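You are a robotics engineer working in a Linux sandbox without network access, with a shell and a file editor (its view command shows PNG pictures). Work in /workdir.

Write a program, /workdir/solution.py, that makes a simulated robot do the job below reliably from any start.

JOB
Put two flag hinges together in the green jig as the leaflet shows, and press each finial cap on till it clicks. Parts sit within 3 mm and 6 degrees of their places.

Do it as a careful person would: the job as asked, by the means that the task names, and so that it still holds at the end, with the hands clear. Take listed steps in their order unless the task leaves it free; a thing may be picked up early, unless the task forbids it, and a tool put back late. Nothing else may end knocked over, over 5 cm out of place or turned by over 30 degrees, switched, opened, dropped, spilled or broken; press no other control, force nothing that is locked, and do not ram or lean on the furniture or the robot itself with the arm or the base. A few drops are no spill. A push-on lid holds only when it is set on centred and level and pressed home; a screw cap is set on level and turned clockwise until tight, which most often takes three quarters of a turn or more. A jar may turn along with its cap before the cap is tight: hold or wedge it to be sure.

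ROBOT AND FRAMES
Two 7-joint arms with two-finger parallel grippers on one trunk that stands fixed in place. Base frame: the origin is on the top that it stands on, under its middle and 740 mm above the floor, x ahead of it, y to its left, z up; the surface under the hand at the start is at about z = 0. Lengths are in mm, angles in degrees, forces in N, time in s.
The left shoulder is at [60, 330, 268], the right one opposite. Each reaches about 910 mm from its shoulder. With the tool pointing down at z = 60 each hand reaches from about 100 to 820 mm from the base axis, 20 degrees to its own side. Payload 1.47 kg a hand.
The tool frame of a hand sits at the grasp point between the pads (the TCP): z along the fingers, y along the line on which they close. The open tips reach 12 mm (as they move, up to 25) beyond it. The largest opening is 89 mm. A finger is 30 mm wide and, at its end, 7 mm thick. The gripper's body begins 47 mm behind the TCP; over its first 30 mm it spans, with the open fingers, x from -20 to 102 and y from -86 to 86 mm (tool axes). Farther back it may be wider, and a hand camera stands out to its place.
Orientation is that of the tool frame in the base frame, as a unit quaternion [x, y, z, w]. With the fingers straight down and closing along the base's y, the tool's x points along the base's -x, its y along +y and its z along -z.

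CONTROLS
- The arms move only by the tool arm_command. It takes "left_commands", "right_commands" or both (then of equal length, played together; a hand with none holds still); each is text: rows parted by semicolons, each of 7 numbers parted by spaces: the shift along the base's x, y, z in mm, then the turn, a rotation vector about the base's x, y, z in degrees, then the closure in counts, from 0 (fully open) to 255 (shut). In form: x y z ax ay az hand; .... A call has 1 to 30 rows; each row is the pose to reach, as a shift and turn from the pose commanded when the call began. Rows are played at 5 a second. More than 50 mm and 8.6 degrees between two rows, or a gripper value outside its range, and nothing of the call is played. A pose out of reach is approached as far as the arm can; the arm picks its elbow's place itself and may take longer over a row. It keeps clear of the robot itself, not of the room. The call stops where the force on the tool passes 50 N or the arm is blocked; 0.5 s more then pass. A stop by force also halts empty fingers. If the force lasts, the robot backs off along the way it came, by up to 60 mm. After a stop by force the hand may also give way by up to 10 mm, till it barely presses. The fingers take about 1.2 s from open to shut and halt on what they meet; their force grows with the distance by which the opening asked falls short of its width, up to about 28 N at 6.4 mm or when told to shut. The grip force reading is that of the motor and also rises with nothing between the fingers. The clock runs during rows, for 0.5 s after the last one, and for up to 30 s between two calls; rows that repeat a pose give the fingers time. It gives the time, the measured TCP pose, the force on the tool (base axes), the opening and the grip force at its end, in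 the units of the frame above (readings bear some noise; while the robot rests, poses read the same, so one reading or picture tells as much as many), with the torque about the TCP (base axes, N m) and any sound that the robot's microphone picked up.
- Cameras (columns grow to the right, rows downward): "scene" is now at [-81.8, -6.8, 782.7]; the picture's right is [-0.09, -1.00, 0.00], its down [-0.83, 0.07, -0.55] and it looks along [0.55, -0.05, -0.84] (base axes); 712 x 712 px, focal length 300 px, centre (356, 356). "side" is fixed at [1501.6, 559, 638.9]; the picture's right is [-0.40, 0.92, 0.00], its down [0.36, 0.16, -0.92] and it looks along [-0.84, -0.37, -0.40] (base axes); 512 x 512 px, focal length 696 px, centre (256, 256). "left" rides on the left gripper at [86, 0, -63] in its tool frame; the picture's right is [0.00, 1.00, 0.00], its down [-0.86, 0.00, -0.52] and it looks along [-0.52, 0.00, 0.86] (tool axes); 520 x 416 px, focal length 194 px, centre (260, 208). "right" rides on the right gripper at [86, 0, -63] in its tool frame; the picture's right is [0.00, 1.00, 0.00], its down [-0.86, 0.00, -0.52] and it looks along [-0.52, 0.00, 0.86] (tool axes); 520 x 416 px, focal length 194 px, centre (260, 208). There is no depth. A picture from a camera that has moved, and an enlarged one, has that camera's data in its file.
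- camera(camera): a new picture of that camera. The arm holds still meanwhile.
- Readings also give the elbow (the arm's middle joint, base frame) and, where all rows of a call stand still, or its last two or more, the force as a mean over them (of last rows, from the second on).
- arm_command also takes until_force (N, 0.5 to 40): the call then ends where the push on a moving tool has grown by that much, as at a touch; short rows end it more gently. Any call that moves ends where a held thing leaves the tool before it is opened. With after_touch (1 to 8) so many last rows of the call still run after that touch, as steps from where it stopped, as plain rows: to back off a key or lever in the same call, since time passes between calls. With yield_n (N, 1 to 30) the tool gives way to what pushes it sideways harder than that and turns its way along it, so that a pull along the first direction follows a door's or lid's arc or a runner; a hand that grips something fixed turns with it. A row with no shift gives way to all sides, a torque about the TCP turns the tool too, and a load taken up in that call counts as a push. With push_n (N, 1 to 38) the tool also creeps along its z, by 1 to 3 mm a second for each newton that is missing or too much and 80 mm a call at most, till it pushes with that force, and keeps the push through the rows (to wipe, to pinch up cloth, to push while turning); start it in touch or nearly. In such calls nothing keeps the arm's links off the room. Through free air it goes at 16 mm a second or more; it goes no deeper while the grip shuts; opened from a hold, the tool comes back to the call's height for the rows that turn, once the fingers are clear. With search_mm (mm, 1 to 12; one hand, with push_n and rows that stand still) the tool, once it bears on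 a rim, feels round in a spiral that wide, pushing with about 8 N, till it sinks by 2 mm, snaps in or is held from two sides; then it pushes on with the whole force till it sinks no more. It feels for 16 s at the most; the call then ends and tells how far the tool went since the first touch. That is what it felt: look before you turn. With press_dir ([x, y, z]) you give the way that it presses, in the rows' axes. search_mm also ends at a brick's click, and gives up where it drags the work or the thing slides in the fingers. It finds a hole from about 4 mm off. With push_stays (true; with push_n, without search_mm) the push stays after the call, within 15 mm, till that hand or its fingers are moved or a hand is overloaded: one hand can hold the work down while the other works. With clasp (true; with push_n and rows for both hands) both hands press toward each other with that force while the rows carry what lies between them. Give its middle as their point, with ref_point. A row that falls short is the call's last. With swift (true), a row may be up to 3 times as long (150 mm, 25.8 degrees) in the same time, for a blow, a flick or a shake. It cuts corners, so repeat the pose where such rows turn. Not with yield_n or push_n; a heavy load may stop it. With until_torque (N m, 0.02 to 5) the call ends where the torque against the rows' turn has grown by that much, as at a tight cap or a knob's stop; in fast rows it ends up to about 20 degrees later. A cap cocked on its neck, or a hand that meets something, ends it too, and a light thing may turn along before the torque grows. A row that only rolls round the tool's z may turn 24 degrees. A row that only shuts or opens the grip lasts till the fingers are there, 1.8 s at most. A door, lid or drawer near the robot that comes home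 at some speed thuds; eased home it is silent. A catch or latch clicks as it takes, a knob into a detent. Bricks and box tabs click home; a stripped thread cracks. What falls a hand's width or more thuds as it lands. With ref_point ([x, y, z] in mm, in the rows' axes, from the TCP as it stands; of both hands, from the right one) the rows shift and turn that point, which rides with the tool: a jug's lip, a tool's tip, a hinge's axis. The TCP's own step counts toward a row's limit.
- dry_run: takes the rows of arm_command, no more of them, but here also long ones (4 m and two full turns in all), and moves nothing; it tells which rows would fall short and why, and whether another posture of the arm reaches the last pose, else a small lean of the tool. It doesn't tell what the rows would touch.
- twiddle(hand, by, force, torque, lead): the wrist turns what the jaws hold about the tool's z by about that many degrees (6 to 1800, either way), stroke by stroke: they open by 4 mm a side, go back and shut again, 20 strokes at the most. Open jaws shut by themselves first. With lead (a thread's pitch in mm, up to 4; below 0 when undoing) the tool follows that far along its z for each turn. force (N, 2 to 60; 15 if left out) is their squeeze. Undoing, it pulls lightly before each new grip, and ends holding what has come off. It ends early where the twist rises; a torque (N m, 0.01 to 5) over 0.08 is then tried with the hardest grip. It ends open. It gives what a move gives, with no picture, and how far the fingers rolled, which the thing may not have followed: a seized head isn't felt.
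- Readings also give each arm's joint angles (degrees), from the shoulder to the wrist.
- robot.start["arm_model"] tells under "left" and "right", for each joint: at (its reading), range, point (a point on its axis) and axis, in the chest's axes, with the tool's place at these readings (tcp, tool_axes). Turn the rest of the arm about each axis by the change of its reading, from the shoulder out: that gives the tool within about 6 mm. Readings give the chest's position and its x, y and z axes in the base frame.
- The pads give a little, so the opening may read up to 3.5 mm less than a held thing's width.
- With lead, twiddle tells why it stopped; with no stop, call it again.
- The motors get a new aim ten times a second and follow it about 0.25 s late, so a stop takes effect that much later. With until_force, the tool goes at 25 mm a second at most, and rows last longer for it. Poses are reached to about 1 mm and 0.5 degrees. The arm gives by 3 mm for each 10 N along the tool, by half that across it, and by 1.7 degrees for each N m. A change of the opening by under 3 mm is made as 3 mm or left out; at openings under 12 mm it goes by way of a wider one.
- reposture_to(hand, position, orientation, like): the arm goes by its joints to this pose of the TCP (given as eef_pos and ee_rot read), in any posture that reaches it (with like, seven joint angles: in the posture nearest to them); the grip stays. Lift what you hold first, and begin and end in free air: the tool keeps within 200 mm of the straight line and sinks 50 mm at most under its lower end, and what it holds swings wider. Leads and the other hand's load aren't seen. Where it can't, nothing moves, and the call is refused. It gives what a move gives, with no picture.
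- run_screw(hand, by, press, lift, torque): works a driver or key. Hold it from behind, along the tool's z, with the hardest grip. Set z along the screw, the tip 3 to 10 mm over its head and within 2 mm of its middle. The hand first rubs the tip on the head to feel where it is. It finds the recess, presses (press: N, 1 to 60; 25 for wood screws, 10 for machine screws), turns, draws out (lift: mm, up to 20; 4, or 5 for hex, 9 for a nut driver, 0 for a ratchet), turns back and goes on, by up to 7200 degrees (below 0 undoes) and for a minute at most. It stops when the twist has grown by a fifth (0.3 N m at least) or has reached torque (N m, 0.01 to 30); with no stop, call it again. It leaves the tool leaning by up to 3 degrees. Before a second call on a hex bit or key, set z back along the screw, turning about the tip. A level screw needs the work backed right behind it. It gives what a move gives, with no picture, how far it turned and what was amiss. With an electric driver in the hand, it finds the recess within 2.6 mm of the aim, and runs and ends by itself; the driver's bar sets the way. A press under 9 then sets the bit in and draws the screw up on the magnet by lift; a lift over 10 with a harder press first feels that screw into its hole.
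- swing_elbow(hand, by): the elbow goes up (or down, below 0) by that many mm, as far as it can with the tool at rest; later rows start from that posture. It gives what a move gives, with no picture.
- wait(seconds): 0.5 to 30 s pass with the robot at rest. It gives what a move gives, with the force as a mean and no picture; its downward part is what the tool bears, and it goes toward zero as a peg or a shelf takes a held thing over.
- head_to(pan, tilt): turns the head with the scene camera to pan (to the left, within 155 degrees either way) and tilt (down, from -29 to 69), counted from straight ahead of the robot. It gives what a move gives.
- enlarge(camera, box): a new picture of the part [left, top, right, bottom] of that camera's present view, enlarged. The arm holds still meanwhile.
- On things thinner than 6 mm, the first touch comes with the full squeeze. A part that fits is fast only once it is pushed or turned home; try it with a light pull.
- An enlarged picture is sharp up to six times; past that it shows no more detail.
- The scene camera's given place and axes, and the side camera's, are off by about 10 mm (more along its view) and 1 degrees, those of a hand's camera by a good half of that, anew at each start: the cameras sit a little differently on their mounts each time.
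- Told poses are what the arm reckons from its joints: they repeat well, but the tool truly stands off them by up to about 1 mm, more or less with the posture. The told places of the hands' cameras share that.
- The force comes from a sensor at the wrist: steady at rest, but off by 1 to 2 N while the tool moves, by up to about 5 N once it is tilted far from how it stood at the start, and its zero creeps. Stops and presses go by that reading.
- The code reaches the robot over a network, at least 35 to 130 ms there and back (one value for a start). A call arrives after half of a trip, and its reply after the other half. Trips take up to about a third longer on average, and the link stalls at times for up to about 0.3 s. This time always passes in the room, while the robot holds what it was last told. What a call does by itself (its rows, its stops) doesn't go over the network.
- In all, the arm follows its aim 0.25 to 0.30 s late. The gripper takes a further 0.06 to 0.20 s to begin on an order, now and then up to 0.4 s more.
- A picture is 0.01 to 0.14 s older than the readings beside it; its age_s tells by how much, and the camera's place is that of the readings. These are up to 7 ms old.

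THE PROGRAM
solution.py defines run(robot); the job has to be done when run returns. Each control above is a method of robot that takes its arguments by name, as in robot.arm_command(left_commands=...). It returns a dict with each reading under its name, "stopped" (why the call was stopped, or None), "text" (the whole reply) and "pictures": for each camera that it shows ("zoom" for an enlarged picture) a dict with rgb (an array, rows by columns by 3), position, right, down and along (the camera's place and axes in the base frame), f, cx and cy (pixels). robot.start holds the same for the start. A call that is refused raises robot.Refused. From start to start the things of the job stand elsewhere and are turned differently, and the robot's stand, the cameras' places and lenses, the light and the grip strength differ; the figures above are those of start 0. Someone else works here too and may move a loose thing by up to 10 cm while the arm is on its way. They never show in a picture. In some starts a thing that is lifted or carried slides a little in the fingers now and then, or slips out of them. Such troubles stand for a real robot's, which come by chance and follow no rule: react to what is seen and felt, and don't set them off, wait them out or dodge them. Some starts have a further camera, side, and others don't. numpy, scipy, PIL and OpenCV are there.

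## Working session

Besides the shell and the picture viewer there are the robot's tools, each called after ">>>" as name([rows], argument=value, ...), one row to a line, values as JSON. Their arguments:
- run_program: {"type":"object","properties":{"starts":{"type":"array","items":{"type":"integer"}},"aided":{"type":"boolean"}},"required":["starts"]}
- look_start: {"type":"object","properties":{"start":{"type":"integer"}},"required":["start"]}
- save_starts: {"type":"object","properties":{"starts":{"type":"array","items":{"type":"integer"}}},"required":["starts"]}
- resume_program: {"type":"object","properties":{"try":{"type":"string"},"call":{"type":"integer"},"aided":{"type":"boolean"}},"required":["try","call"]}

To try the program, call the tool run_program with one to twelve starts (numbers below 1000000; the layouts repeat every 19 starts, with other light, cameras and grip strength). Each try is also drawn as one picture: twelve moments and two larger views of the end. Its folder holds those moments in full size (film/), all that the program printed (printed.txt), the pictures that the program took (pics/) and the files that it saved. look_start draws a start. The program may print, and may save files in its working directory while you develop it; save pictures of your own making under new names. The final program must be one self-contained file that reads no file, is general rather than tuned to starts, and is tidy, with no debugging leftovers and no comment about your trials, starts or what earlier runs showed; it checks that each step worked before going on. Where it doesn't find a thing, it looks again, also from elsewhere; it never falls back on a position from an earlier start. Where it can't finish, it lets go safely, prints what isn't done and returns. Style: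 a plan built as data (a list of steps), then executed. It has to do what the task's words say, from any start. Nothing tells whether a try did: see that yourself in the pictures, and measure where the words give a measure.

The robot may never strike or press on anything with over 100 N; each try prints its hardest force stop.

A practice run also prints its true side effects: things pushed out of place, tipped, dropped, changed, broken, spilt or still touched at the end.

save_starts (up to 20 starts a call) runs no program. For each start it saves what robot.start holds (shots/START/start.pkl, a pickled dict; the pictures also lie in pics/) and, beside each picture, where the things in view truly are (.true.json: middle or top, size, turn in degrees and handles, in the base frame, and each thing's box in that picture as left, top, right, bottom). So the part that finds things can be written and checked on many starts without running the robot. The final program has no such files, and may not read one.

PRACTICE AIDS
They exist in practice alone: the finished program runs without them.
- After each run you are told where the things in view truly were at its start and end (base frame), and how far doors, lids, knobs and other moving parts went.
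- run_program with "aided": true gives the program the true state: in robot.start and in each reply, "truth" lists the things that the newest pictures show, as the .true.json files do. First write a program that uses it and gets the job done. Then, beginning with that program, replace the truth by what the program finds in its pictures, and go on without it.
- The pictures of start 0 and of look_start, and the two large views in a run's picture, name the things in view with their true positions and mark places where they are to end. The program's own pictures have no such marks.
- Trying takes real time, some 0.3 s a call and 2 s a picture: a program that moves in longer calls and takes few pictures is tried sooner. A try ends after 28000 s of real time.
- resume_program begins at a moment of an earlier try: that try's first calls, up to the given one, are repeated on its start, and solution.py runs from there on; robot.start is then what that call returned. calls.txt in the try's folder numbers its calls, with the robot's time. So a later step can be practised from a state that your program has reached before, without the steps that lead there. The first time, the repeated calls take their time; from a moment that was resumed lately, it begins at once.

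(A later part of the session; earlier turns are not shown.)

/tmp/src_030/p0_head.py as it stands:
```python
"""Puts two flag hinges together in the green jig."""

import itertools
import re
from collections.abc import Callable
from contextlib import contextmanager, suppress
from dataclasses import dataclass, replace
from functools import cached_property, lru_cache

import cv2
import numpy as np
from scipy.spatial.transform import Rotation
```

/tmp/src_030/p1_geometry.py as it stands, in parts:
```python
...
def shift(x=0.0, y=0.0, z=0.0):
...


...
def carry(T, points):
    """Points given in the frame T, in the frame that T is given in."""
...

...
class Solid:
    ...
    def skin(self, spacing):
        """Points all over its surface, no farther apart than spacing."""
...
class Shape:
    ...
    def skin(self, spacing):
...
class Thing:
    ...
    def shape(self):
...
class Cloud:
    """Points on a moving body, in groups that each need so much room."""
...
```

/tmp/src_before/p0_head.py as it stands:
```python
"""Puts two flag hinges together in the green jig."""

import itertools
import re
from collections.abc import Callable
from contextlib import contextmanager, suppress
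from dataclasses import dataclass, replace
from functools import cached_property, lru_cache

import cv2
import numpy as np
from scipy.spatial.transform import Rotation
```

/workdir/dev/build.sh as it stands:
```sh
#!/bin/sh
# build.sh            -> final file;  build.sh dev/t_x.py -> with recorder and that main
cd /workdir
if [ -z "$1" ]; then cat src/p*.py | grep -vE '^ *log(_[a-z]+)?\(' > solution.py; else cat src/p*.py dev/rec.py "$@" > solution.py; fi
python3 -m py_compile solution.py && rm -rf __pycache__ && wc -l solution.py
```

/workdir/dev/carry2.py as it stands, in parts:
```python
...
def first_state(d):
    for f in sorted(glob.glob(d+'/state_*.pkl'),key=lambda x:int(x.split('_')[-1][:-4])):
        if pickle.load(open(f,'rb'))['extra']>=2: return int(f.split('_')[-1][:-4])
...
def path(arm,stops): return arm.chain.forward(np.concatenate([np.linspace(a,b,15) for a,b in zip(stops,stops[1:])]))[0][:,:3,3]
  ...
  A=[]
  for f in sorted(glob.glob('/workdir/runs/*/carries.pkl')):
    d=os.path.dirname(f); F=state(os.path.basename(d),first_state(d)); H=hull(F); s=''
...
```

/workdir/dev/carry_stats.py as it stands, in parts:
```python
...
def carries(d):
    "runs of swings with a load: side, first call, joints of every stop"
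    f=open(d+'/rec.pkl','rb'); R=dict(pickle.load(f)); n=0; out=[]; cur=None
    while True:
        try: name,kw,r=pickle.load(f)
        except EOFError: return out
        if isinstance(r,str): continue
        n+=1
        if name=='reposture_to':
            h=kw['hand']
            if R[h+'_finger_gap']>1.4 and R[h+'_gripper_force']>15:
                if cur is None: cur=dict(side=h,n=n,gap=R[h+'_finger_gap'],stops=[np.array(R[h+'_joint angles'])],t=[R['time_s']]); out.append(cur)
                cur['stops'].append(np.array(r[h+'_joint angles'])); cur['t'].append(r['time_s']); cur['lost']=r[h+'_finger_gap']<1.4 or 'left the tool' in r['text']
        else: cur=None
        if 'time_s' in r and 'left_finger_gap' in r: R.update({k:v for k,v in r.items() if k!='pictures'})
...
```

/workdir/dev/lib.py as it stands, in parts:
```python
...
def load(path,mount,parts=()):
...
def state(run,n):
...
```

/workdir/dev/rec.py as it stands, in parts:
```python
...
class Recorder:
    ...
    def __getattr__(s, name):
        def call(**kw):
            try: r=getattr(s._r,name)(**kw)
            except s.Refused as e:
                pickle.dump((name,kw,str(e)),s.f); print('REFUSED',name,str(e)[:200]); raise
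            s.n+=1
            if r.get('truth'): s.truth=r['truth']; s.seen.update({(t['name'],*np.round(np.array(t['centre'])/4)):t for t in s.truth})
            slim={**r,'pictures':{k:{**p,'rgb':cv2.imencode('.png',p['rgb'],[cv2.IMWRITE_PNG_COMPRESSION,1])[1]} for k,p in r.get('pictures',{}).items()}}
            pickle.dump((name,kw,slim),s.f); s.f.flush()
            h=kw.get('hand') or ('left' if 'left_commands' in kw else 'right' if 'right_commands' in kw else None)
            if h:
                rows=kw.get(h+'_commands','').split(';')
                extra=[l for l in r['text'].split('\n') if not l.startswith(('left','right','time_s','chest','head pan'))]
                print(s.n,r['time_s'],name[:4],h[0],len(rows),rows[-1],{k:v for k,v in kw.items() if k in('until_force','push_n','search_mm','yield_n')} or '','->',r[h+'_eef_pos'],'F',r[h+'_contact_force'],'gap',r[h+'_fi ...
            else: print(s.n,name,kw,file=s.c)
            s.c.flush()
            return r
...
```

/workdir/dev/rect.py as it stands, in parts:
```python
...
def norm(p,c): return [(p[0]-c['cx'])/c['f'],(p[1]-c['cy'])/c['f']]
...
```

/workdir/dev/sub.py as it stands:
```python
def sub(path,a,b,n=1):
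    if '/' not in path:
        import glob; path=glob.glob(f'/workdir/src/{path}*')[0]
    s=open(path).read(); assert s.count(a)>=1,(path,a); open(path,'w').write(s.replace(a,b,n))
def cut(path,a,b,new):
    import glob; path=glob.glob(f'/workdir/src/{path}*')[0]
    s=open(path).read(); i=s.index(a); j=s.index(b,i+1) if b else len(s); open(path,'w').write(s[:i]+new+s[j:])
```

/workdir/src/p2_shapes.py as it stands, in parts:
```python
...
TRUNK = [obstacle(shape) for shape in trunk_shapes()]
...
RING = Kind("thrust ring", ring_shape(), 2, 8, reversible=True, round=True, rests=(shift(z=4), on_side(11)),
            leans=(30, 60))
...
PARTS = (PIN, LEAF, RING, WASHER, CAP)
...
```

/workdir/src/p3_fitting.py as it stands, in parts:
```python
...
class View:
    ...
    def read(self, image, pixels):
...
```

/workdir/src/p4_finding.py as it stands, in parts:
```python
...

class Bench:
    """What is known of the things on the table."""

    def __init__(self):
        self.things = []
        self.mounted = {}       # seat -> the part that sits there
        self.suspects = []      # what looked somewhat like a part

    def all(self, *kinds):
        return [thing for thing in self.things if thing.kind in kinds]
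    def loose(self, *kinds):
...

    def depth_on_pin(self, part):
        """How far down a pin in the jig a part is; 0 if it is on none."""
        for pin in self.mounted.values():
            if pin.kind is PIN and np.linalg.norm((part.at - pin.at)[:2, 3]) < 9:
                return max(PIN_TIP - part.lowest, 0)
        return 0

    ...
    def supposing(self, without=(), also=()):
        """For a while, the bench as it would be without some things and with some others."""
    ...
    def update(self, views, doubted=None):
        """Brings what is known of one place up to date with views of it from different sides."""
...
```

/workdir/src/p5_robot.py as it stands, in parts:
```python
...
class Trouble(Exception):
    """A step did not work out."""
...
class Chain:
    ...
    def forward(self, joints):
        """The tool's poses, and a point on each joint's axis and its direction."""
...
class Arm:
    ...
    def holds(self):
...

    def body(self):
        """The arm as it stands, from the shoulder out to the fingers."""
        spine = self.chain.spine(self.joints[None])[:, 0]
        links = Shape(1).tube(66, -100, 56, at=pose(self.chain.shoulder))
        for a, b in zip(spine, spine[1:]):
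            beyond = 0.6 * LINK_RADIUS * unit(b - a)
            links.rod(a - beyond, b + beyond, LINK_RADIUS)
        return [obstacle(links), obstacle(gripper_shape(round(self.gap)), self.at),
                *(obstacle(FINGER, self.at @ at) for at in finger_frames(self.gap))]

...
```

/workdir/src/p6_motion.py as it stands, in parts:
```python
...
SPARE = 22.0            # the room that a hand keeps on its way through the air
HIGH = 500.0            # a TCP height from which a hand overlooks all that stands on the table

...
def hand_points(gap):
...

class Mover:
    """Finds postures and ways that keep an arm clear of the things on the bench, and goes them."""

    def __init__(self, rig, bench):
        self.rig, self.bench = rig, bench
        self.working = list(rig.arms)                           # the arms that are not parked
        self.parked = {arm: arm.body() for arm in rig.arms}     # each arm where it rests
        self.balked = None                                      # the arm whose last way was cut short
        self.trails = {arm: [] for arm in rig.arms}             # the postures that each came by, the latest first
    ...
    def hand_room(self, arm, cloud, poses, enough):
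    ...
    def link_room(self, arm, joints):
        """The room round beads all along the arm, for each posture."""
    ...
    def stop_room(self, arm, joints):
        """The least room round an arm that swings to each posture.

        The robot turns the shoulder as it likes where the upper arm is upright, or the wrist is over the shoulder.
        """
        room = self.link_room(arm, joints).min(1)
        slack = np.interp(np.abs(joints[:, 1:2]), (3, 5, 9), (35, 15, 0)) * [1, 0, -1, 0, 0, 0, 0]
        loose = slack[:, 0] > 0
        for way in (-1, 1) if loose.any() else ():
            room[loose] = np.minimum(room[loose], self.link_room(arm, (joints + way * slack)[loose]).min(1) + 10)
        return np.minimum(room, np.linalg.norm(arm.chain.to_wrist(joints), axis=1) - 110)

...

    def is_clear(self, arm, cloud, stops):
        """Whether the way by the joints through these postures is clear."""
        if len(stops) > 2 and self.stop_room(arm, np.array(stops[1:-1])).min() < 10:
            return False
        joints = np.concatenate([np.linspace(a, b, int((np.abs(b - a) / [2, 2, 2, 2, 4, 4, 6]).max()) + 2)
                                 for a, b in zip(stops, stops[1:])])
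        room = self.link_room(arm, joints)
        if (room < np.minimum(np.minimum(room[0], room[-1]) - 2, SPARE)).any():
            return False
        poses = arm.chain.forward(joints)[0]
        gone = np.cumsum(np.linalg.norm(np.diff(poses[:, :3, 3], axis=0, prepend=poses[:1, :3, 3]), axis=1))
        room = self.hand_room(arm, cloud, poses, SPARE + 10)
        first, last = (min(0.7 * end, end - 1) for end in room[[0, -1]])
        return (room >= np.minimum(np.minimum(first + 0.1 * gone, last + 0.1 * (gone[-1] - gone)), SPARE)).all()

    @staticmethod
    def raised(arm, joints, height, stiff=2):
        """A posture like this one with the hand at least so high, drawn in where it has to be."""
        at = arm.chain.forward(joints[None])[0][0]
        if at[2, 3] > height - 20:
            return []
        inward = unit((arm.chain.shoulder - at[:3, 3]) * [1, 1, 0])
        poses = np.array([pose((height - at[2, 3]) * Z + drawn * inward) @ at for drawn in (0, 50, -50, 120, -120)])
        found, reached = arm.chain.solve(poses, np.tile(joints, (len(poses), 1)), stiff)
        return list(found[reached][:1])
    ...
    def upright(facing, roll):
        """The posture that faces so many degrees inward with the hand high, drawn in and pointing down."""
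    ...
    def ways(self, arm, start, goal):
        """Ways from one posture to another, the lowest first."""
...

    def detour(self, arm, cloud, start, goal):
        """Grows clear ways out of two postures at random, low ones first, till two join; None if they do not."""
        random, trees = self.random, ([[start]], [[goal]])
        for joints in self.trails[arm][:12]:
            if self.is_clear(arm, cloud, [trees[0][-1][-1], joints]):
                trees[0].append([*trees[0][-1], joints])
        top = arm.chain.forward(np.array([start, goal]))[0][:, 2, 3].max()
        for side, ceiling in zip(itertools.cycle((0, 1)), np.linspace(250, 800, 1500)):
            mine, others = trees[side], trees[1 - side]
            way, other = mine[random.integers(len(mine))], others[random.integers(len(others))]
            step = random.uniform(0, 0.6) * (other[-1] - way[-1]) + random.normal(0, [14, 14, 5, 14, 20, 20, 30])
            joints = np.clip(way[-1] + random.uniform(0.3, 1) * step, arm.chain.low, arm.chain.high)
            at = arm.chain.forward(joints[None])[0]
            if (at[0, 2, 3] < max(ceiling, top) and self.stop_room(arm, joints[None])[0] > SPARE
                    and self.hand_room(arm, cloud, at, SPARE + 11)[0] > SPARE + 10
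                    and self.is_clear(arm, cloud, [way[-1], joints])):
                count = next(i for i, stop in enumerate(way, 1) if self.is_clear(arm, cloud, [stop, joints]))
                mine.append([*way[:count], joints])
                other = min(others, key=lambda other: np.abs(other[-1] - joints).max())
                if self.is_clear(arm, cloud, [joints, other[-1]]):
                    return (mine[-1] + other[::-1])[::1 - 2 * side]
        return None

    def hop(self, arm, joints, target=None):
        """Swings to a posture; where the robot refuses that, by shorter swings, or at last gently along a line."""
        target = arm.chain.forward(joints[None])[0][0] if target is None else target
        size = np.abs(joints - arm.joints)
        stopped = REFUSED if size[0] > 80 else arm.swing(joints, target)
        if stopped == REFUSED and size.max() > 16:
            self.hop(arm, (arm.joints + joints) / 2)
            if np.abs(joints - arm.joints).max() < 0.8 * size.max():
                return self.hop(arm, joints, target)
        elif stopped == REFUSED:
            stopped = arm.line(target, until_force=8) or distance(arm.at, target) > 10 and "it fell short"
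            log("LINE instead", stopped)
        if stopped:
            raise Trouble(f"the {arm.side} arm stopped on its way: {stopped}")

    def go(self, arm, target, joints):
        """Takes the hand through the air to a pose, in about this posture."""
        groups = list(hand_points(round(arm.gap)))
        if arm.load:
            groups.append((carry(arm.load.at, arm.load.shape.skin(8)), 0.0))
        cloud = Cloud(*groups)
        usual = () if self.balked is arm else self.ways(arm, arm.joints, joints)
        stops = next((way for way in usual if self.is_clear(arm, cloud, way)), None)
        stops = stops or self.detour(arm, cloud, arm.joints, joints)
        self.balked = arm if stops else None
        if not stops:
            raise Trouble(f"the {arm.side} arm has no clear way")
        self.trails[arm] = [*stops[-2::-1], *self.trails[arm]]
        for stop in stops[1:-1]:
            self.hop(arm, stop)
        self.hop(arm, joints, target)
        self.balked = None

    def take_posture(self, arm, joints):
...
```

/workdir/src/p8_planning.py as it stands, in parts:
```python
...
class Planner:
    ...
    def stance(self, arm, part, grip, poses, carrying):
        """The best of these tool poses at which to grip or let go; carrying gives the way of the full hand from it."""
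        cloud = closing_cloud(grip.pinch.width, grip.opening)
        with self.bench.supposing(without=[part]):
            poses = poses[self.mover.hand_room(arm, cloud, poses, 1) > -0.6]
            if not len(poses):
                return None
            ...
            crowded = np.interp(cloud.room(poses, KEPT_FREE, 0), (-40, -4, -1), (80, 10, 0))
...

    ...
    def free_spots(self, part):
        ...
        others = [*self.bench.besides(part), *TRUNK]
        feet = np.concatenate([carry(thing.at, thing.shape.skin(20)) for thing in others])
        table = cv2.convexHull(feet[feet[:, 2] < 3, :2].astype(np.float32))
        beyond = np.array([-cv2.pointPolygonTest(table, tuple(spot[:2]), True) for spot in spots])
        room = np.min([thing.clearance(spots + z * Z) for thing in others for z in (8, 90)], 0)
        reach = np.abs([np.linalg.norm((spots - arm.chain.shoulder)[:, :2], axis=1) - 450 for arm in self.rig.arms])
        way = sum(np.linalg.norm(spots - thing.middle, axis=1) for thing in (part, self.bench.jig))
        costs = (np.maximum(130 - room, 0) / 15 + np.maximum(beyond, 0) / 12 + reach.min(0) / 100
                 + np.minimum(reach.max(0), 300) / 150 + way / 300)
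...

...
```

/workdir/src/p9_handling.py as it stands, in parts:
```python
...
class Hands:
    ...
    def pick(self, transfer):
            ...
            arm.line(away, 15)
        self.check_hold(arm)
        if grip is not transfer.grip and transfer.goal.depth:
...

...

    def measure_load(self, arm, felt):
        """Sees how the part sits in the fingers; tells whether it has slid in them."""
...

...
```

```bash
cd /workdir && export OMP_NUM_THREADS=1 && python3 - <<'E'
exec(open('dev/sub.py').read())
sub('p4','''class Bench:
    """What is known''','''def beyond(outline, points):
    """How far each point lies outside an outline, seen from above."""
    return np.array([-cv2.pointPolygonTest(outline, tuple(point[:2]), True) for point in points])


class Bench:
    """What is known''')
sub('p4','''    def depth_on_pin(self, part):''','''    def table(self):
        """The outline within which there is sure to be table, as things stand on it."""
        feet = np.concatenate([carry(thing.at, thing.shape.skin(20)) for thing in (*self.things, *TRUNK)])
        return cv2.convexHull(feet[feet[:, 2] < 3, :2].astype(np.float32))

    def depth_on_pin(self, part):''')
sub('p8','''        feet = np.concatenate([carry(thing.at, thing.shape.skin(20)) for thing in others])
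        table = cv2.convexHull(feet[feet[:, 2] < 3, :2].astype(np.float32))
        beyond = np.array([-cv2.pointPolygonTest(table, tuple(spot[:2]), True) for spot in spots])
''','''        with self.bench.supposing(without=[part]):
            outside = beyond(self.bench.table(), spots)
''')
sub('p8','np.maximum(beyond, 0) / 12','np.maximum(outside, 0) / 12')

sub('p5','''    def body(self):''','''    def check_hold(self):
        if self.load and not self.holds():
            raise Trouble(f"the {self.load.kind.name} has slipped out of the fingers")

    def body(self):''')
cut('p9','''    @staticmethod
    def check_hold(arm):''','    def measure_load','')
sub('p9','self.check_hold(arm)','arm.check_hold()',9)

sub('p6','''    def is_clear(self, arm, cloud, stops):
        """Whether the way by the joints through these postures is clear."""''','''    def fence(self, *ends):
        """A test of whether points keep as low and as well over the table as a way between these ends can."""
        table = self.bench.table()
        leeway = max(*beyond(table, ends), 0) + OVERHANG
        return lambda points: points[:, 2].max() < HIGH and beyond(table, points).max() < leeway

    def is_clear(self, arm, cloud, stops, fence=None):
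        """Whether the way by the joints through these postures is clear, and keeps the hand within a fence."""''')
sub('p6','''        room = self.link_room(arm, joints)
        if (room < np.minimum(np.minimum(room[0], room[-1]) - 2, SPARE)).any():
            return False
        poses = arm.chain.forward(joints)[0]
''','''        poses = arm.chain.forward(joints)[0]
        if fence and not fence(poses[:, :3, 3]):
            return False
        room = self.link_room(arm, joints)
        if (room < np.minimum(np.minimum(room[0], room[-1]) - 2, SPARE)).any():
            return False
''')
cut('p6','    def detour(','    def hop(','''    def detour(self, arm, cloud, goal, is_clear):
        """Grows clear ways out of the arm's posture and the goal at random, low ones first, till two join; or None."""
        random, trees = self.random, ([[arm.joints]], [[goal]])
        for joints in self.trails[arm][:12]:
            if is_clear([trees[0][-1][-1], joints]):
                trees[0].append([*trees[0][-1], joints])
        top = arm.chain.forward(np.array([arm.joints, goal]))[0][:, 2, 3].max()
        for side, ceiling in zip(itertools.cycle((0, 1)), np.linspace(250, 800, 1500)):
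            mine, others = trees[side], trees[1 - side]
            way, other = mine[random.integers(len(mine))], others[random.integers(len(others))]
            step = random.uniform(0, 0.6) * (other[-1] - way[-1]) + random.normal(0, [14, 14, 5, 14, 20, 20, 30])
            joints = np.clip(way[-1] + random.uniform(0.3, 1) * step, arm.chain.low, arm.chain.high)
            at = arm.chain.forward(joints[None])[0]
            if (at[0, 2, 3] < max(ceiling, top) and self.stop_room(arm, joints[None])[0] > SPARE
                    and self.hand_room(arm, cloud, at, SPARE + 11)[0] > SPARE + 10 and is_clear([way[-1], joints])):
                mine.append(led_to(way, joints, is_clear))
                other = min(others, key=lambda other: np.abs(other[-1] - joints).max())
                if is_clear([joints, other[-1]]):
                    first, *rest = (mine[-1] + other[::-1])[::1 - 2 * side]
                    return reduce(partial(led_to, is_clear=is_clear), rest, [first])
        return None

    def find_way(self, arm, cloud, goal, fence=None):
        """A clear way to a posture: one of the usual ones, unless the last way was cut short, or a detour; or None."""
        is_clear = partial(self.is_clear, arm, cloud, fence=fence)
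        usual = () if self.balked is arm else self.ways(arm, arm.joints, goal)
        return next(filter(is_clear, usual), None) or self.detour(arm, cloud, goal, is_clear)

''')
sub('p6','''class Mover:''','''def led_to(way, goal, is_clear):
    """A way that ends next to a goal, led to it from the first of its stops from which that is clear."""
    count = next((i for i, stop in enumerate(way[:-1], 1) if is_clear([stop, goal])), len(way))
    return [*way[:count], goal]


class Mover:''')
cut('p6','''        """Takes the hand through the air to a pose, in about''','        self.balked = arm if stops','''        """Takes the hand through the air to a pose, in about this posture; a load stays over the table if it can."""
        groups = list(hand_points(round(arm.gap)))
        if arm.load:
            groups.append((carry(arm.load.at, arm.load.shape.skin(8)), 0.0))
        cloud = Cloud(*groups)
        stops = arm.load and self.find_way(arm, cloud, joints, self.fence(arm.at[:3, 3], target[:3, 3]))
        stops = stops or self.find_way(arm, cloud, joints)
''')
sub('p6','''            raise Trouble(f"the {arm.side} arm stopped on its way: {stopped}")
''','''            raise Trouble(f"the {arm.side} arm stopped on its way: {stopped}")
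        arm.check_hold()
''')
sub('p6','''HIGH = 500.0 ''','''OVERHANG = 30.0         # how far a load may swing out past what is known of the table
HIGH = 500.0 ''')
E
cat src/p0_head.py
```

```text
"""Puts two flag hinges together in the green jig."""

import itertools
import re
from collections import Counter
from collections.abc import Callable
from contextlib import contextmanager, suppress
from dataclasses import dataclass, replace
from functools import cached_property, lru_cache

import cv2
import numpy as np
from scipy.spatial.transform import Rotation
```

```bash
cd /workdir && export OMP_NUM_THREADS=1 && sed -i 's/^from functools import cached_property, lru_cache/from functools import cached_property, lru_cache, partial, reduce/' src/p0_head.py && cat > dev/carry3.py <<'E'
__name__='x'
exec(open('/workdir/dev/carry2.py').read())
np.set_printoptions(precision=0,suppress=True,linewidth=170)
def put(F,a,q):
    at=a.chain.forward(q[None])[0][0]
    F.rig.readings.update({a.side+'_joint angles':q,a.side+'_eef_pos':at[:3,3],a.side+'_ee_rot':Rotation.from_matrix(at[:3,:3]).as_quat()})
for f in sorted(glob.glob('/workdir/runs/*/carries.pkl')):
    d=os.path.dirname(f); run=os.path.basename(d); N=sorted(int(x.split('_')[-1][:-4]) for x in glob.glob(d+'/state_*'))
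    for c in pickle.load(open(f,'rb')):
        if len(c['stops'])<5 and not sys.argv[1:]: continue
        F=state(run,max(n for n in N if n<c['n'])); M=F.mover; arm={a.side:a for a in F.rig.arms}[c['side']]; o=F.rig.other(arm)
        put(F,o,M.upright(-100.,0)); M.parked[o]=o.body(); put(F,arm,c['stops'][0]); F.rig.readings[arm.side+'_finger_gap']=c['gap']
        near=min(F.bench.loose(*PARTS),key=lambda t:np.linalg.norm(t.middle-carry(arm.at,100*Z))); F.bench.things.remove(near)
        arm.load=Thing(RING,shift(z=15)); got=[arm.joints]; M.hop=lambda a,q,t=None: got.append(q)
        M.trails[arm]=[*M.raised(arm,arm.joints,320),M.upright(-100.,0)]
        t0=time.process_time()
        try: M.take_posture(arm,c['stops'][-1])
        except Trouble as e: print(run,c['n'],e); continue
        H=F.bench.table(); s=''
        for S in (c['stops'],got):
            P=path(arm,S); s+=f"  x{len(S)-1} out {beyond(H,P).max():.0f} z{P[:,2].max():.0f} L{np.linalg.norm(np.diff(P,axis=0),axis=1).sum():.0f} |"
        print(run,c['n'],s,'%.1fs'%(time.process_time()-t0),flush=True)
E
timeout 500 python3 dev/carry3.py
```

```text
039_start105 140   x4 out -192 z252 L477 |  x3 out -7 z198 L847 | 0.5s
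039_start105 376   x4 out -27 z254 L736 |  x3 out -27 z253 L736 | 0.1s
039_start105 396   x5 out -53 z150 L509 |  x3 out -53 z150 L507 | 0.1s
039_start106 424   x4 out 7 z320 L1189 |  x3 out 7 z320 L1192 | 0.1s
039_start37 88   x4 out 5 z227 L747 |  x3 out 5 z228 L763 | 0.7s
039_start37 230   x4 out 126 z341 L1083 |  x4 out 2 z264 L849 | 1.2s
040_start107 173   x4 out -198 z454 L1092 |  x2 out -198 z215 L479 | 0.2s
040_start107 340   x4 out -162 z240 L520 |  x2 out -162 z202 L479 | 0.3s
040_start107 453   x9 out 188 z446 L3024 |  x3 out -119 z190 L521 | 0.5s
040_start108 143   x12 out 300 z501 L4220 |  x3 out 8 z171 L431 | 0.3s
040_start108 198   x9 out -149 z448 L1349 |  x2 out -160 z201 L292 | 0.2s
040_start108 335   x4 out -122 z203 L557 |  x2 out -122 z190 L396 | 0.4s
040_start108 340   x14 out 313 z445 L3688 |  x2 out -148 z460 L841 | 0.2s
040_start108 412   x4 out -47 z254 L819 |  x3 out -46 z254 L819 | 0.1s
040_start109 168   x4 out -166 z240 L565 |  x2 out -166 z201 L340 | 0.2s
040_start110 201   x4 out 97 z267 L557 |  x1 out 97 z260 L551 | 0.0s
040_start110 278   x4 out -45 z321 L1147 |  x3 out -46 z320 L1145 | 0.3s
040_start113 210   x8 out 170 z320 L1486 |  x4 out 3 z236 L659 | 0.9s
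041_start116 227   x4 out -143 z413 L539 |  x1 out -167 z217 L106 | 0.0s
041_start116 252   x6 out 12 z386 L1221 |  x2 out 12 z164 L609 | 0.3s
041_start116 329   x6 out -179 z843 L1746 |  x4 out -170 z448 L1358 | 0.3s
041_start37 204   x13 out 306 z446 L3548 |  x1 out -234 z176 L156 | 0.0s
041_start37 218   x8 out 207 z234 L1714 |  x3 out 11 z257 L706 | 1.1s
041_start37 393   x4 out 8 z353 L623 |  x3 out 8 z353 L624 | 0.1s
```

```bash
cd /workdir && export OMP_NUM_THREADS=1 && sh dev/build.sh && python3 dev/lint.py; cp solution.py dev/final_v4.py; diff dev/final_v3.py solution.py | grep -c '^[<>]'; python3 -c "
import importlib.util as u
s=u.spec_from_file_location('s','solution.py'); m=u.module_from_spec(s); import sys; sys.modules['s']=m; s.loader.exec_module(m); print(len(m.PLAN))"; timeout 400 python3 dev/e_plan.py 4 9
```

```text
2800 solution.py
UNUSED local measure_load self
UNUSED def __str__
92
19
4: l:cap*18/24 r:pin/7 r:pin/6 l:leaf/9 r:leaf/12 l:ring/7 r:ring/11 r:leaf/8 l:leaf*64.8/34 l:leaf/9 r:sher/7 r:sher/8 r:cap/16 r:cap/17 107s
9: r:pin/8 r:pin/6 l:leaf/11 l:leaf/15 l:ring/8 r:ring/8 l:leaf/4 l:leaf/6 r:sher/9 r:sher/11 l:cap*18/26 l:cap/18 r:cap/55 189s
```

```bash
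cd /workdir && export OMP_NUM_THREADS=1 && python3 - <<'E'
exec(open('dev/sub.py').read())
s=open('src/p9_handling.py').read()
if 'def measure_load(self, arm, felt):' in s:
    sub('p9','    def measure_load(self, arm, felt):','    @staticmethod\n    def measure_load(arm, felt):')
E
sh dev/build.sh && python3 dev/lint.py; cp solution.py dev/final_v4.py; diff dev/final_v3.py solution.py | grep '^[<>]' | cut -c1-125 | tail -32; python3 -m py_compile solution.py && echo compiled; rm -rf __pycache__
```

```text
2801 solution.py
UNUSED def __str__
>         usual = () if self.balked is arm else self.ways(arm, arm.joints, goal)
>         return next(filter(is_clear, usual), None) or self.detour(arm, cloud, goal, is_clear)
> 
>         arm.check_hold()
<         """Takes the hand through the air to a pose, in about this posture."""
>         """Takes the hand through the air to a pose, in about this posture; a load stays over the table if it can."""
<         usual = () if self.balked is arm else self.ways(arm, arm.joints, joints)
<         stops = next((way for way in usual if self.is_clear(arm, cloud, way)), None)
<         stops = stops or self.detour(arm, cloud, arm.joints, joints)
>         stops = arm.load and self.find_way(arm, cloud, joints, self.fence(arm.at[:3, 3], target[:3, 3]))
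>         stops = stops or self.find_way(arm, cloud, joints)
<         feet = np.concatenate([carry(thing.at, thing.shape.skin(20)) for thing in others])
<         table = cv2.convexHull(feet[feet[:, 2] < 3, :2].astype(np.float32))
<         beyond = np.array([-cv2.pointPolygonTest(table, tuple(spot[:2]), True) for spot in spots])
>         with self.bench.supposing(without=[part]):
>             outside = beyond(self.bench.table(), spots)
<         costs = (np.maximum(130 - room, 0) / 15 + np.maximum(beyond, 0) / 12 + reach.min(0) / 100
>         costs = (np.maximum(130 - room, 0) / 15 + np.maximum(outside, 0) / 12 + reach.min(0) / 100
<         self.check_hold(arm)
>         arm.check_hold()
<     def check_hold(arm):
<         if not arm.holds():
<             raise Trouble(f"the {arm.load.kind.name} has slipped out of the fingers")
< 
<     def measure_load(self, arm, felt):
>     def measure_load(arm, felt):
<         self.check_hold(arm)
>         arm.check_hold()
<         self.check_hold(arm)
>         arm.check_hold()
<             self.check_hold(arm)
>             arm.check_hold()
compiled
```

>>> run_program(starts=[123,124,125,127,132,137])

```text
start 123: the program ran to its end; ended at 1583 s after 568 calls; force stops 0; side effects: none; picture: runs/043_start123/film.png
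truly, at the start (base frame, mm): headed hinge pin middle [167.0, 165.0, 60.0], turned -134.0 degrees; flag leaf middle [323.0, 457.0, 20.0], turned 68.0 degrees; flag leaf middle [536.0, 558.0, 32.0], turned -54.0 degrees; red thrust ring middle [114.0, 52.0, 20.0], turned -129.0 degrees; brass washer middle [96.0, 92.0, 28.0], turned -134.0 degrees; headed hinge pin middle [132.0, 129.0, 60.0], turned -134.0 degrees; flag leaf middle [565.0, 620.0, 32.0], turned 66.0 degrees; flag leaf middle [478.0, 700.0, 20.0], turned -22.0 degrees; red thrust ring middle [210.0, -21.0, 4.0], turned -107.0 degrees; brass washer middle [63.0, 57.0, 28.0], turned -134.0 degrees; black finial cap middle [141.0, 235.0, 9.0], turned -133.0 degrees; black finial cap middle [320.0, 206.0, 9.0], turned -100.0 degrees; flag hinge pair leaflet middle [491.0, 79.0, 133.0], turned -132.0 degrees; wooden pin board middle [142.0, 89.0, 17.0], turned -134.0 degrees; wooden leaf board middle [483.0, 568.0, 13.0], turned -120.0 degrees
truly, at the end (base frame, mm): headed hinge pin middle [288.0, 253.0, 64.0], turned -88.0 degrees; flag leaf middle [401.0, 366.0, 38.0], turned 45.0 degrees; flag leaf middle [368.0, 332.0, 86.0], turned -134.0 degrees; red thrust ring middle [384.0, 349.0, 62.0], turned 95.0 degrees; brass washer middle [384.0, 349.0, 108.0], turned -13.0 degrees; headed hinge pin middle [384.0, 349.0, 64.0], turned -34.0 degrees; flag leaf middle [305.0, 269.0, 86.0], turned 45.0 degrees; flag leaf middle [272.0, 236.0, 38.0], turned -135.0 degrees; red thrust ring middle [288.0, 253.0, 62.0], turned -90.0 degrees; brass washer middle [288.0, 253.0, 108.0], turned 106.0 degrees; black finial cap middle [288.0, 253.0, 125.0], turned -150.0 degrees; black finial cap middle [384.0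, 349.0, 125.0], turned -52.0 degrees
Trying to put the pin of hinge 1 in its place: the pin has slipped out of the fingers.
Trying to put the upper leaf of hinge 1 in its place: the leaf has slipped out of the fingers.
Both hinges are together and capped.

start 124: the program ran to its end; ended at 881 s after 446 calls; force stops 0; side effects: none; picture: runs/043_start124/film.png
truly, at the start (base frame, mm): headed hinge pin middle [115.0, 89.0, 60.0], turned -69.0 degrees; flag leaf middle [370.0, 556.0, 20.0], turned 94.0 degrees; flag leaf middle [280.0, 731.0, 20.0], turned 109.0 degrees; red thrust ring middle [363.0, 201.0, 4.0], turned -30.0 degrees; brass washer middle [151.0, -7.0, 28.0], turned -69.0 degrees; headed hinge pin middle [133.0, 42.0, 60.0], turned -69.0 degrees; flag leaf middle [37.0, 516.0, 20.0], turned -45.0 degrees; flag leaf middle [381.0, 316.0, 20.0], turned -145.0 degrees; red thrust ring middle [230.0, 260.0, 4.0], turned -30.0 degrees; brass washer middle [168.0, -52.0, 28.0], turned -69.0 degrees; black finial cap middle [393.0, -48.0, 9.0], turned -100.0 degrees; black finial cap middle [69.0, 68.0, 9.0], turned -77.0 degrees; flag hinge pair leaflet middle [554.0, 298.0, 133.0], turned -96.0 degrees; wooden leaf board middle [148.0, 531.0, 13.0], turned -108.0 degrees; wooden pin board middle [173.0, 34.0, 17.0], turned -69.0 degrees
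truly, at the end (base frame, mm): headed hinge pin middle [275.0, 369.0, 64.0], turned -132.0 degrees; flag leaf middle [275.0, 392.0, 38.0], turned 90.0 degrees; flag leaf middle [275.0, 345.0, 86.0], turned -90.0 degrees; brass washer middle [275.0, 369.0, 108.0], turned 72.0 degrees; headed hinge pin middle [275.0, 232.0, 64.0], turned -32.0 degrees; flag leaf middle [275.0, 256.0, 86.0], turned 90.0 degrees; flag leaf middle [276.0, 209.0, 38.0], turned -90.0 degrees; red thrust ring middle [275.0, 232.0, 62.0], turned 74.0 degrees; brass washer middle [275.0, 232.0, 108.0], turned -52.0 degrees; black finial cap middle [275.0, 368.0, 125.0], turned 75.0 degrees; black finial cap middle [275.0, 232.0, 125.0], turned -51.0 degrees
Both hinges are together and capped.

start 125: the program ran to its end; ended at 1103 s after 512 calls; force stops 0; side effects: none; picture: runs/043_start125/film.png
truly, at the start (base frame, mm): headed hinge pin middle [458.0, -472.0, 60.0], turned -45.0 degrees; flag leaf middle [166.0, -197.0, 31.0], turned 35.0 degrees; flag leaf middle [61.0, -168.0, 20.0], turned -42.0 degrees; red thrust ring middle [276.0, -373.0, 4.0], turned 107.0 degrees; brass washer middle [530.0, -544.0, 28.0], turned -45.0 degrees; headed hinge pin middle [494.0, -508.0, 60.0], turned -45.0 degrees; flag leaf middle [301.0, -167.0, 6.0], turned -139.0 degrees; flag leaf middle [140.0, 37.0, 20.0], turned -13.0 degrees; red thrust ring middle [584.0, -385.0, 4.0], turned -154.0 degrees; brass washer middle [564.0, -578.0, 28.0], turned -45.0 degrees; black finial cap middle [479.0, -590.0, 9.0], turned -72.0 degrees; black finial cap middle [467.0, -558.0, 9.0], turned -132.0 degrees; flag hinge pair leaflet middle [566.0, -170.0, 133.0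], turned -46.0 degrees; wooden pin board middle [534.0, -499.0, 17.0], turned -45.0 degrees
truly, at the end (base frame, mm): headed hinge pin middle [288.0, -252.0, 64.0], turned -45.0 degrees; flag leaf middle [272.0, -235.0, 38.0], turned 135.0 degrees; flag leaf middle [305.0, -269.0, 86.0], turned -45.0 degrees; red thrust ring middle [289.0, -252.0, 62.0], turned 139.0 degrees; brass washer middle [289.0, -252.0, 108.0], turned 15.0 degrees; headed hinge pin middle [384.0, -349.0, 64.0], turned -29.0 degrees; flag leaf middle [368.0, -332.0, 86.0], turned 135.0 degrees; flag leaf middle [401.0, -366.0, 38.0], turned -45.0 degrees; red thrust ring middle [385.0, -349.0, 62.0], turned -126.0 degrees; brass washer middle [384.0, -349.0, 108.0], turned -20.0 degrees; black finial cap middle [288.0, -252.0, 125.0], turned 38.0 degrees; black finial cap middle [384.0, -349.0, 125.0], turned -76.0 degrees
Trying to put the washer of hinge 2 in its place: the fingers did not close on the washer.
Trying to put the washer of hinge 2 in its place: the washer has slipped out of the fingers.
Both hinges are together and capped.

start 127: the program ran to its end; ended at 1207 s after 565 calls; force stops 0; side effects: none; picture: runs/043_start127/film.png
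truly, at the start (base frame, mm): headed hinge pin middle [103.0, 29.0, 60.0], turned -89.0 degrees; flag leaf middle [350.0, 496.0, 20.0], turned 3.0 degrees; flag leaf middle [308.0, 656.0, 20.0], turned -23.0 degrees; red thrust ring middle [318.0, -64.0, 4.0], turned 167.0 degrees; brass washer middle [105.0, -73.0, 28.0], turned -89.0 degrees; headed hinge pin middle [104.0, -21.0, 60.0], turned -89.0 degrees; flag leaf middle [131.0, 564.0, 32.0], turned -116.0 degrees; flag leaf middle [338.0, 438.0, 20.0], turned -77.0 degrees; red thrust ring middle [223.0, 181.0, 21.0], turned 40.0 degrees; brass washer middle [106.0, -121.0, 28.0], turned -89.0 degrees; black finial cap middle [105.0, 154.0, 9.0], turned 66.0 degrees; black finial cap middle [340.0, -150.0, 9.0], turned 7.0 degrees; flag hinge pair leaflet middle [506.0, 265.0, 133.0], turned -91.0 degrees; wooden pin board middle [139.0, -42.0, 17.0], turned -89.0 degrees
truly, at the end (base frame, mm): headed hinge pin middle [225.0, 318.0, 64.0], turned -122.0 degrees; flag leaf middle [225.0, 295.0, 86.0], turned -91.0 degrees; flag leaf middle [225.0, 342.0, 38.0], turned 90.0 degrees; red thrust ring middle [225.0, 318.0, 62.0], turned 11.0 degrees; brass washer middle [226.0, 318.0, 108.0], turned -59.0 degrees; headed hinge pin middle [225.0, 182.0, 64.0], turned -164.0 degrees; flag leaf middle [225.0, 206.0, 86.0], turned 90.0 degrees; flag leaf middle [225.0, 159.0, 38.0], turned -90.0 degrees; red thrust ring middle [226.0, 182.0, 62.0], turned -9.0 degrees; brass washer middle [226.0, 182.0, 108.0], turned -133.0 degrees; black finial cap middle [225.0, 182.0, 125.0], turned 18.0 degrees; black finial cap middle [225.0, 318.0, 125.0], turned -99.0 degrees
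Trying to put the thrust ring of hinge 1 in its place: the right arm stopped on its way: the robot refused the move.
Trying to put the thrust ring of hinge 1 in its place: the right arm stopped on its way: it fell short.
Both hinges are together and capped.

start 132: the program ran to its end; ended at 2003 s after 783 calls; force stops 0; side effects: none; picture: runs/043_start132/film.png
truly, at the start (base frame, mm): headed hinge pin middle [239.0, 42.0, 60.0], turned -91.0 degrees; flag leaf middle [183.0, 325.0, 20.0], turned 87.0 degrees; flag leaf middle [128.0, 588.0, 20.0], turned 99.0 degrees; red thrust ring middle [323.0, 293.0, 4.0], turned 119.0 degrees; brass washer middle [238.0, -60.0, 28.0], turned -91.0 degrees; headed hinge pin middle [239.0, -8.0, 60.0], turned -91.0 degrees; flag leaf middle [278.0, 662.0, 20.0], turned -19.0 degrees; flag leaf middle [306.0, 421.0, 32.0], turned 92.0 degrees; red thrust ring middle [268.0, -70.0, 20.0], turned 42.0 degrees; brass washer middle [237.0, -108.0, 28.0], turned -91.0 degrees; black finial cap middle [323.0, 214.0, 9.0], turned 162.0 degrees; black finial cap middle [103.0, 93.0, 9.0], turned 90.0 degrees; flag hinge pair leaflet middle [507.0, 201.0, 133.0], turned -96.0 degrees; wooden leaf board middle [272.0, 515.0, 13.0], turned -103.0 degrees; wooden pin board middle [273.0, -30.0, 17.0], turned -91.0 degrees
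truly, at the end (base frame, mm): headed hinge pin middle [225.0, 182.0, 64.0], turned -155.0 degrees; flag leaf middle [225.0, 294.0, 86.0], turned -90.0 degrees; flag leaf middle [225.0, 205.0, 86.0], turned 90.0 degrees; red thrust ring middle [225.0, 318.0, 62.0], turned 112.0 degrees; brass washer middle [225.0, 317.0, 108.0], turned 137.0 degrees; headed hinge pin middle [225.0, 317.0, 64.0], turned 76.0 degrees; flag leaf middle [225.0, 341.0, 38.0], turned 90.0 degrees; flag leaf middle [225.0, 158.0, 38.0], turned -90.0 degrees; red thrust ring middle [225.0, 181.0, 62.0], turned 149.0 degrees; brass washer middle [225.0, 181.0, 108.0], turned 134.0 degrees; black finial cap middle [225.0, 182.0, 125.0], turned -130.0 degrees
Trying to put the pin of hinge 1 in its place: the pin has slipped out of the fingers.
Trying to put the thrust ring of hinge 1 in its place: the right arm stopped on its way: the robot refused the move.
Trying to put the upper leaf of hinge 2 in its place: the right arm stopped on its way: stopped (right hand): the held thing left the tool; the commanded pose is now the measured one.
Both hinges are together and capped.

start 137: the program ran to its end; ended at 1291 s after 564 calls; force stops 0; side effects: none; picture: runs/043_start137/film.png
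truly, at the start (base frame, mm): headed hinge pin middle [258.0, -505.0, 60.0], turned -87.0 degrees; flag leaf middle [97.0, -10.0, 32.0], turned 36.0 degrees; flag leaf middle [227.0, 31.0, 20.0], turned -89.0 degrees; red thrust ring middle [374.0, -207.0, 4.0], turned 171.0 degrees; brass washer middle [264.0, -607.0, 28.0], turned -87.0 degrees; headed hinge pin middle [261.0, -555.0, 60.0], turned -87.0 degrees; flag leaf middle [342.0, -155.0, 20.0], turned -167.0 degrees; flag leaf middle [255.0, -78.0, 12.0], turned 180.0 degrees; red thrust ring middle [339.0, -353.0, 4.0], turned -154.0 degrees; brass washer middle [267.0, -655.0, 28.0], turned -87.0 degrees; black finial cap middle [168.0, -664.0, 9.0], turned -12.0 degrees; black finial cap middle [265.0, -353.0, 26.0], turned 78.0 degrees; wooden leaf board middle [161.0, -54.0, 13.0], turned -75.0 degrees; wooden pin board middle [297.0, -575.0, 17.0], turned -87.0 degrees
truly, at the end (base frame, mm): headed hinge pin middle [275.0, -232.0, 64.0], turned -34.0 degrees; flag leaf middle [275.0, -392.0, 38.0], turned -90.0 degrees; flag leaf middle [275.0, -255.0, 86.0], turned -90.0 degrees; red thrust ring middle [275.0, -232.0, 62.0], turned 124.0 degrees; brass washer middle [276.0, -232.0, 108.0], turned 64.0 degrees; headed hinge pin middle [275.0, -368.0, 64.0], turned -4.0 degrees; flag leaf middle [275.0, -209.0, 38.0], turned 90.0 degrees; flag leaf middle [275.0, -345.0, 86.0], turned 91.0 degrees; red thrust ring middle [275.0, -369.0, 62.0], turned -179.0 degrees; brass washer middle [276.0, -369.0, 108.0], turned 20.0 degrees; black finial cap middle [275.0, -368.0, 125.0], turned 14.0 degrees; black finial cap middle [275.0, -232.0, 125.0], turned 114.0 degrees
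Trying to put the pin of hinge 2 in its place: the pin has slipped out of the fingers.
Trying to put the lower leaf of hinge 2 in its place: the leaf has slipped out of the fingers.
Trying to put the upper leaf of hinge 2 in its place: the leaf has slipped out of the fingers.
Both hinges are together and capped.
```

```bash
cd /workdir && cat > dev/ends.py <<'E'
import sys,glob,os
from PIL import Image, ImageDraw
W=380; runs=sys.argv[1:]
im=Image.new('RGB',(W*4,304*len(runs)))
for r,run in enumerate(runs):
    fs=sorted(glob.glob(f'/workdir/runs/{run}/pics/*.png'),key=lambda f:int(os.path.basename(f).split('_')[0]))[-4:]
    for i,f in enumerate(fs):
        p=Image.open(f).convert('RGB'); p.thumbnail((W,304)); ImageDraw.Draw(p).text((2,2),run,fill='yellow'); im.paste(p,(W*i,304*r))
im.save('/workdir/dev/v.png')
E
python3 dev/ends.py 043_start132 043_start124
```

```text
(no output)
```

View /workdir/dev/v.png

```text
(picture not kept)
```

```bash
cd /workdir && cmp solution.py dev/final_v4.py && cmp solution.py runs/043_start132/solution.py && echo unchanged; ls runs | tail -2
```

```text
unchanged
043_start132
043_start137
```

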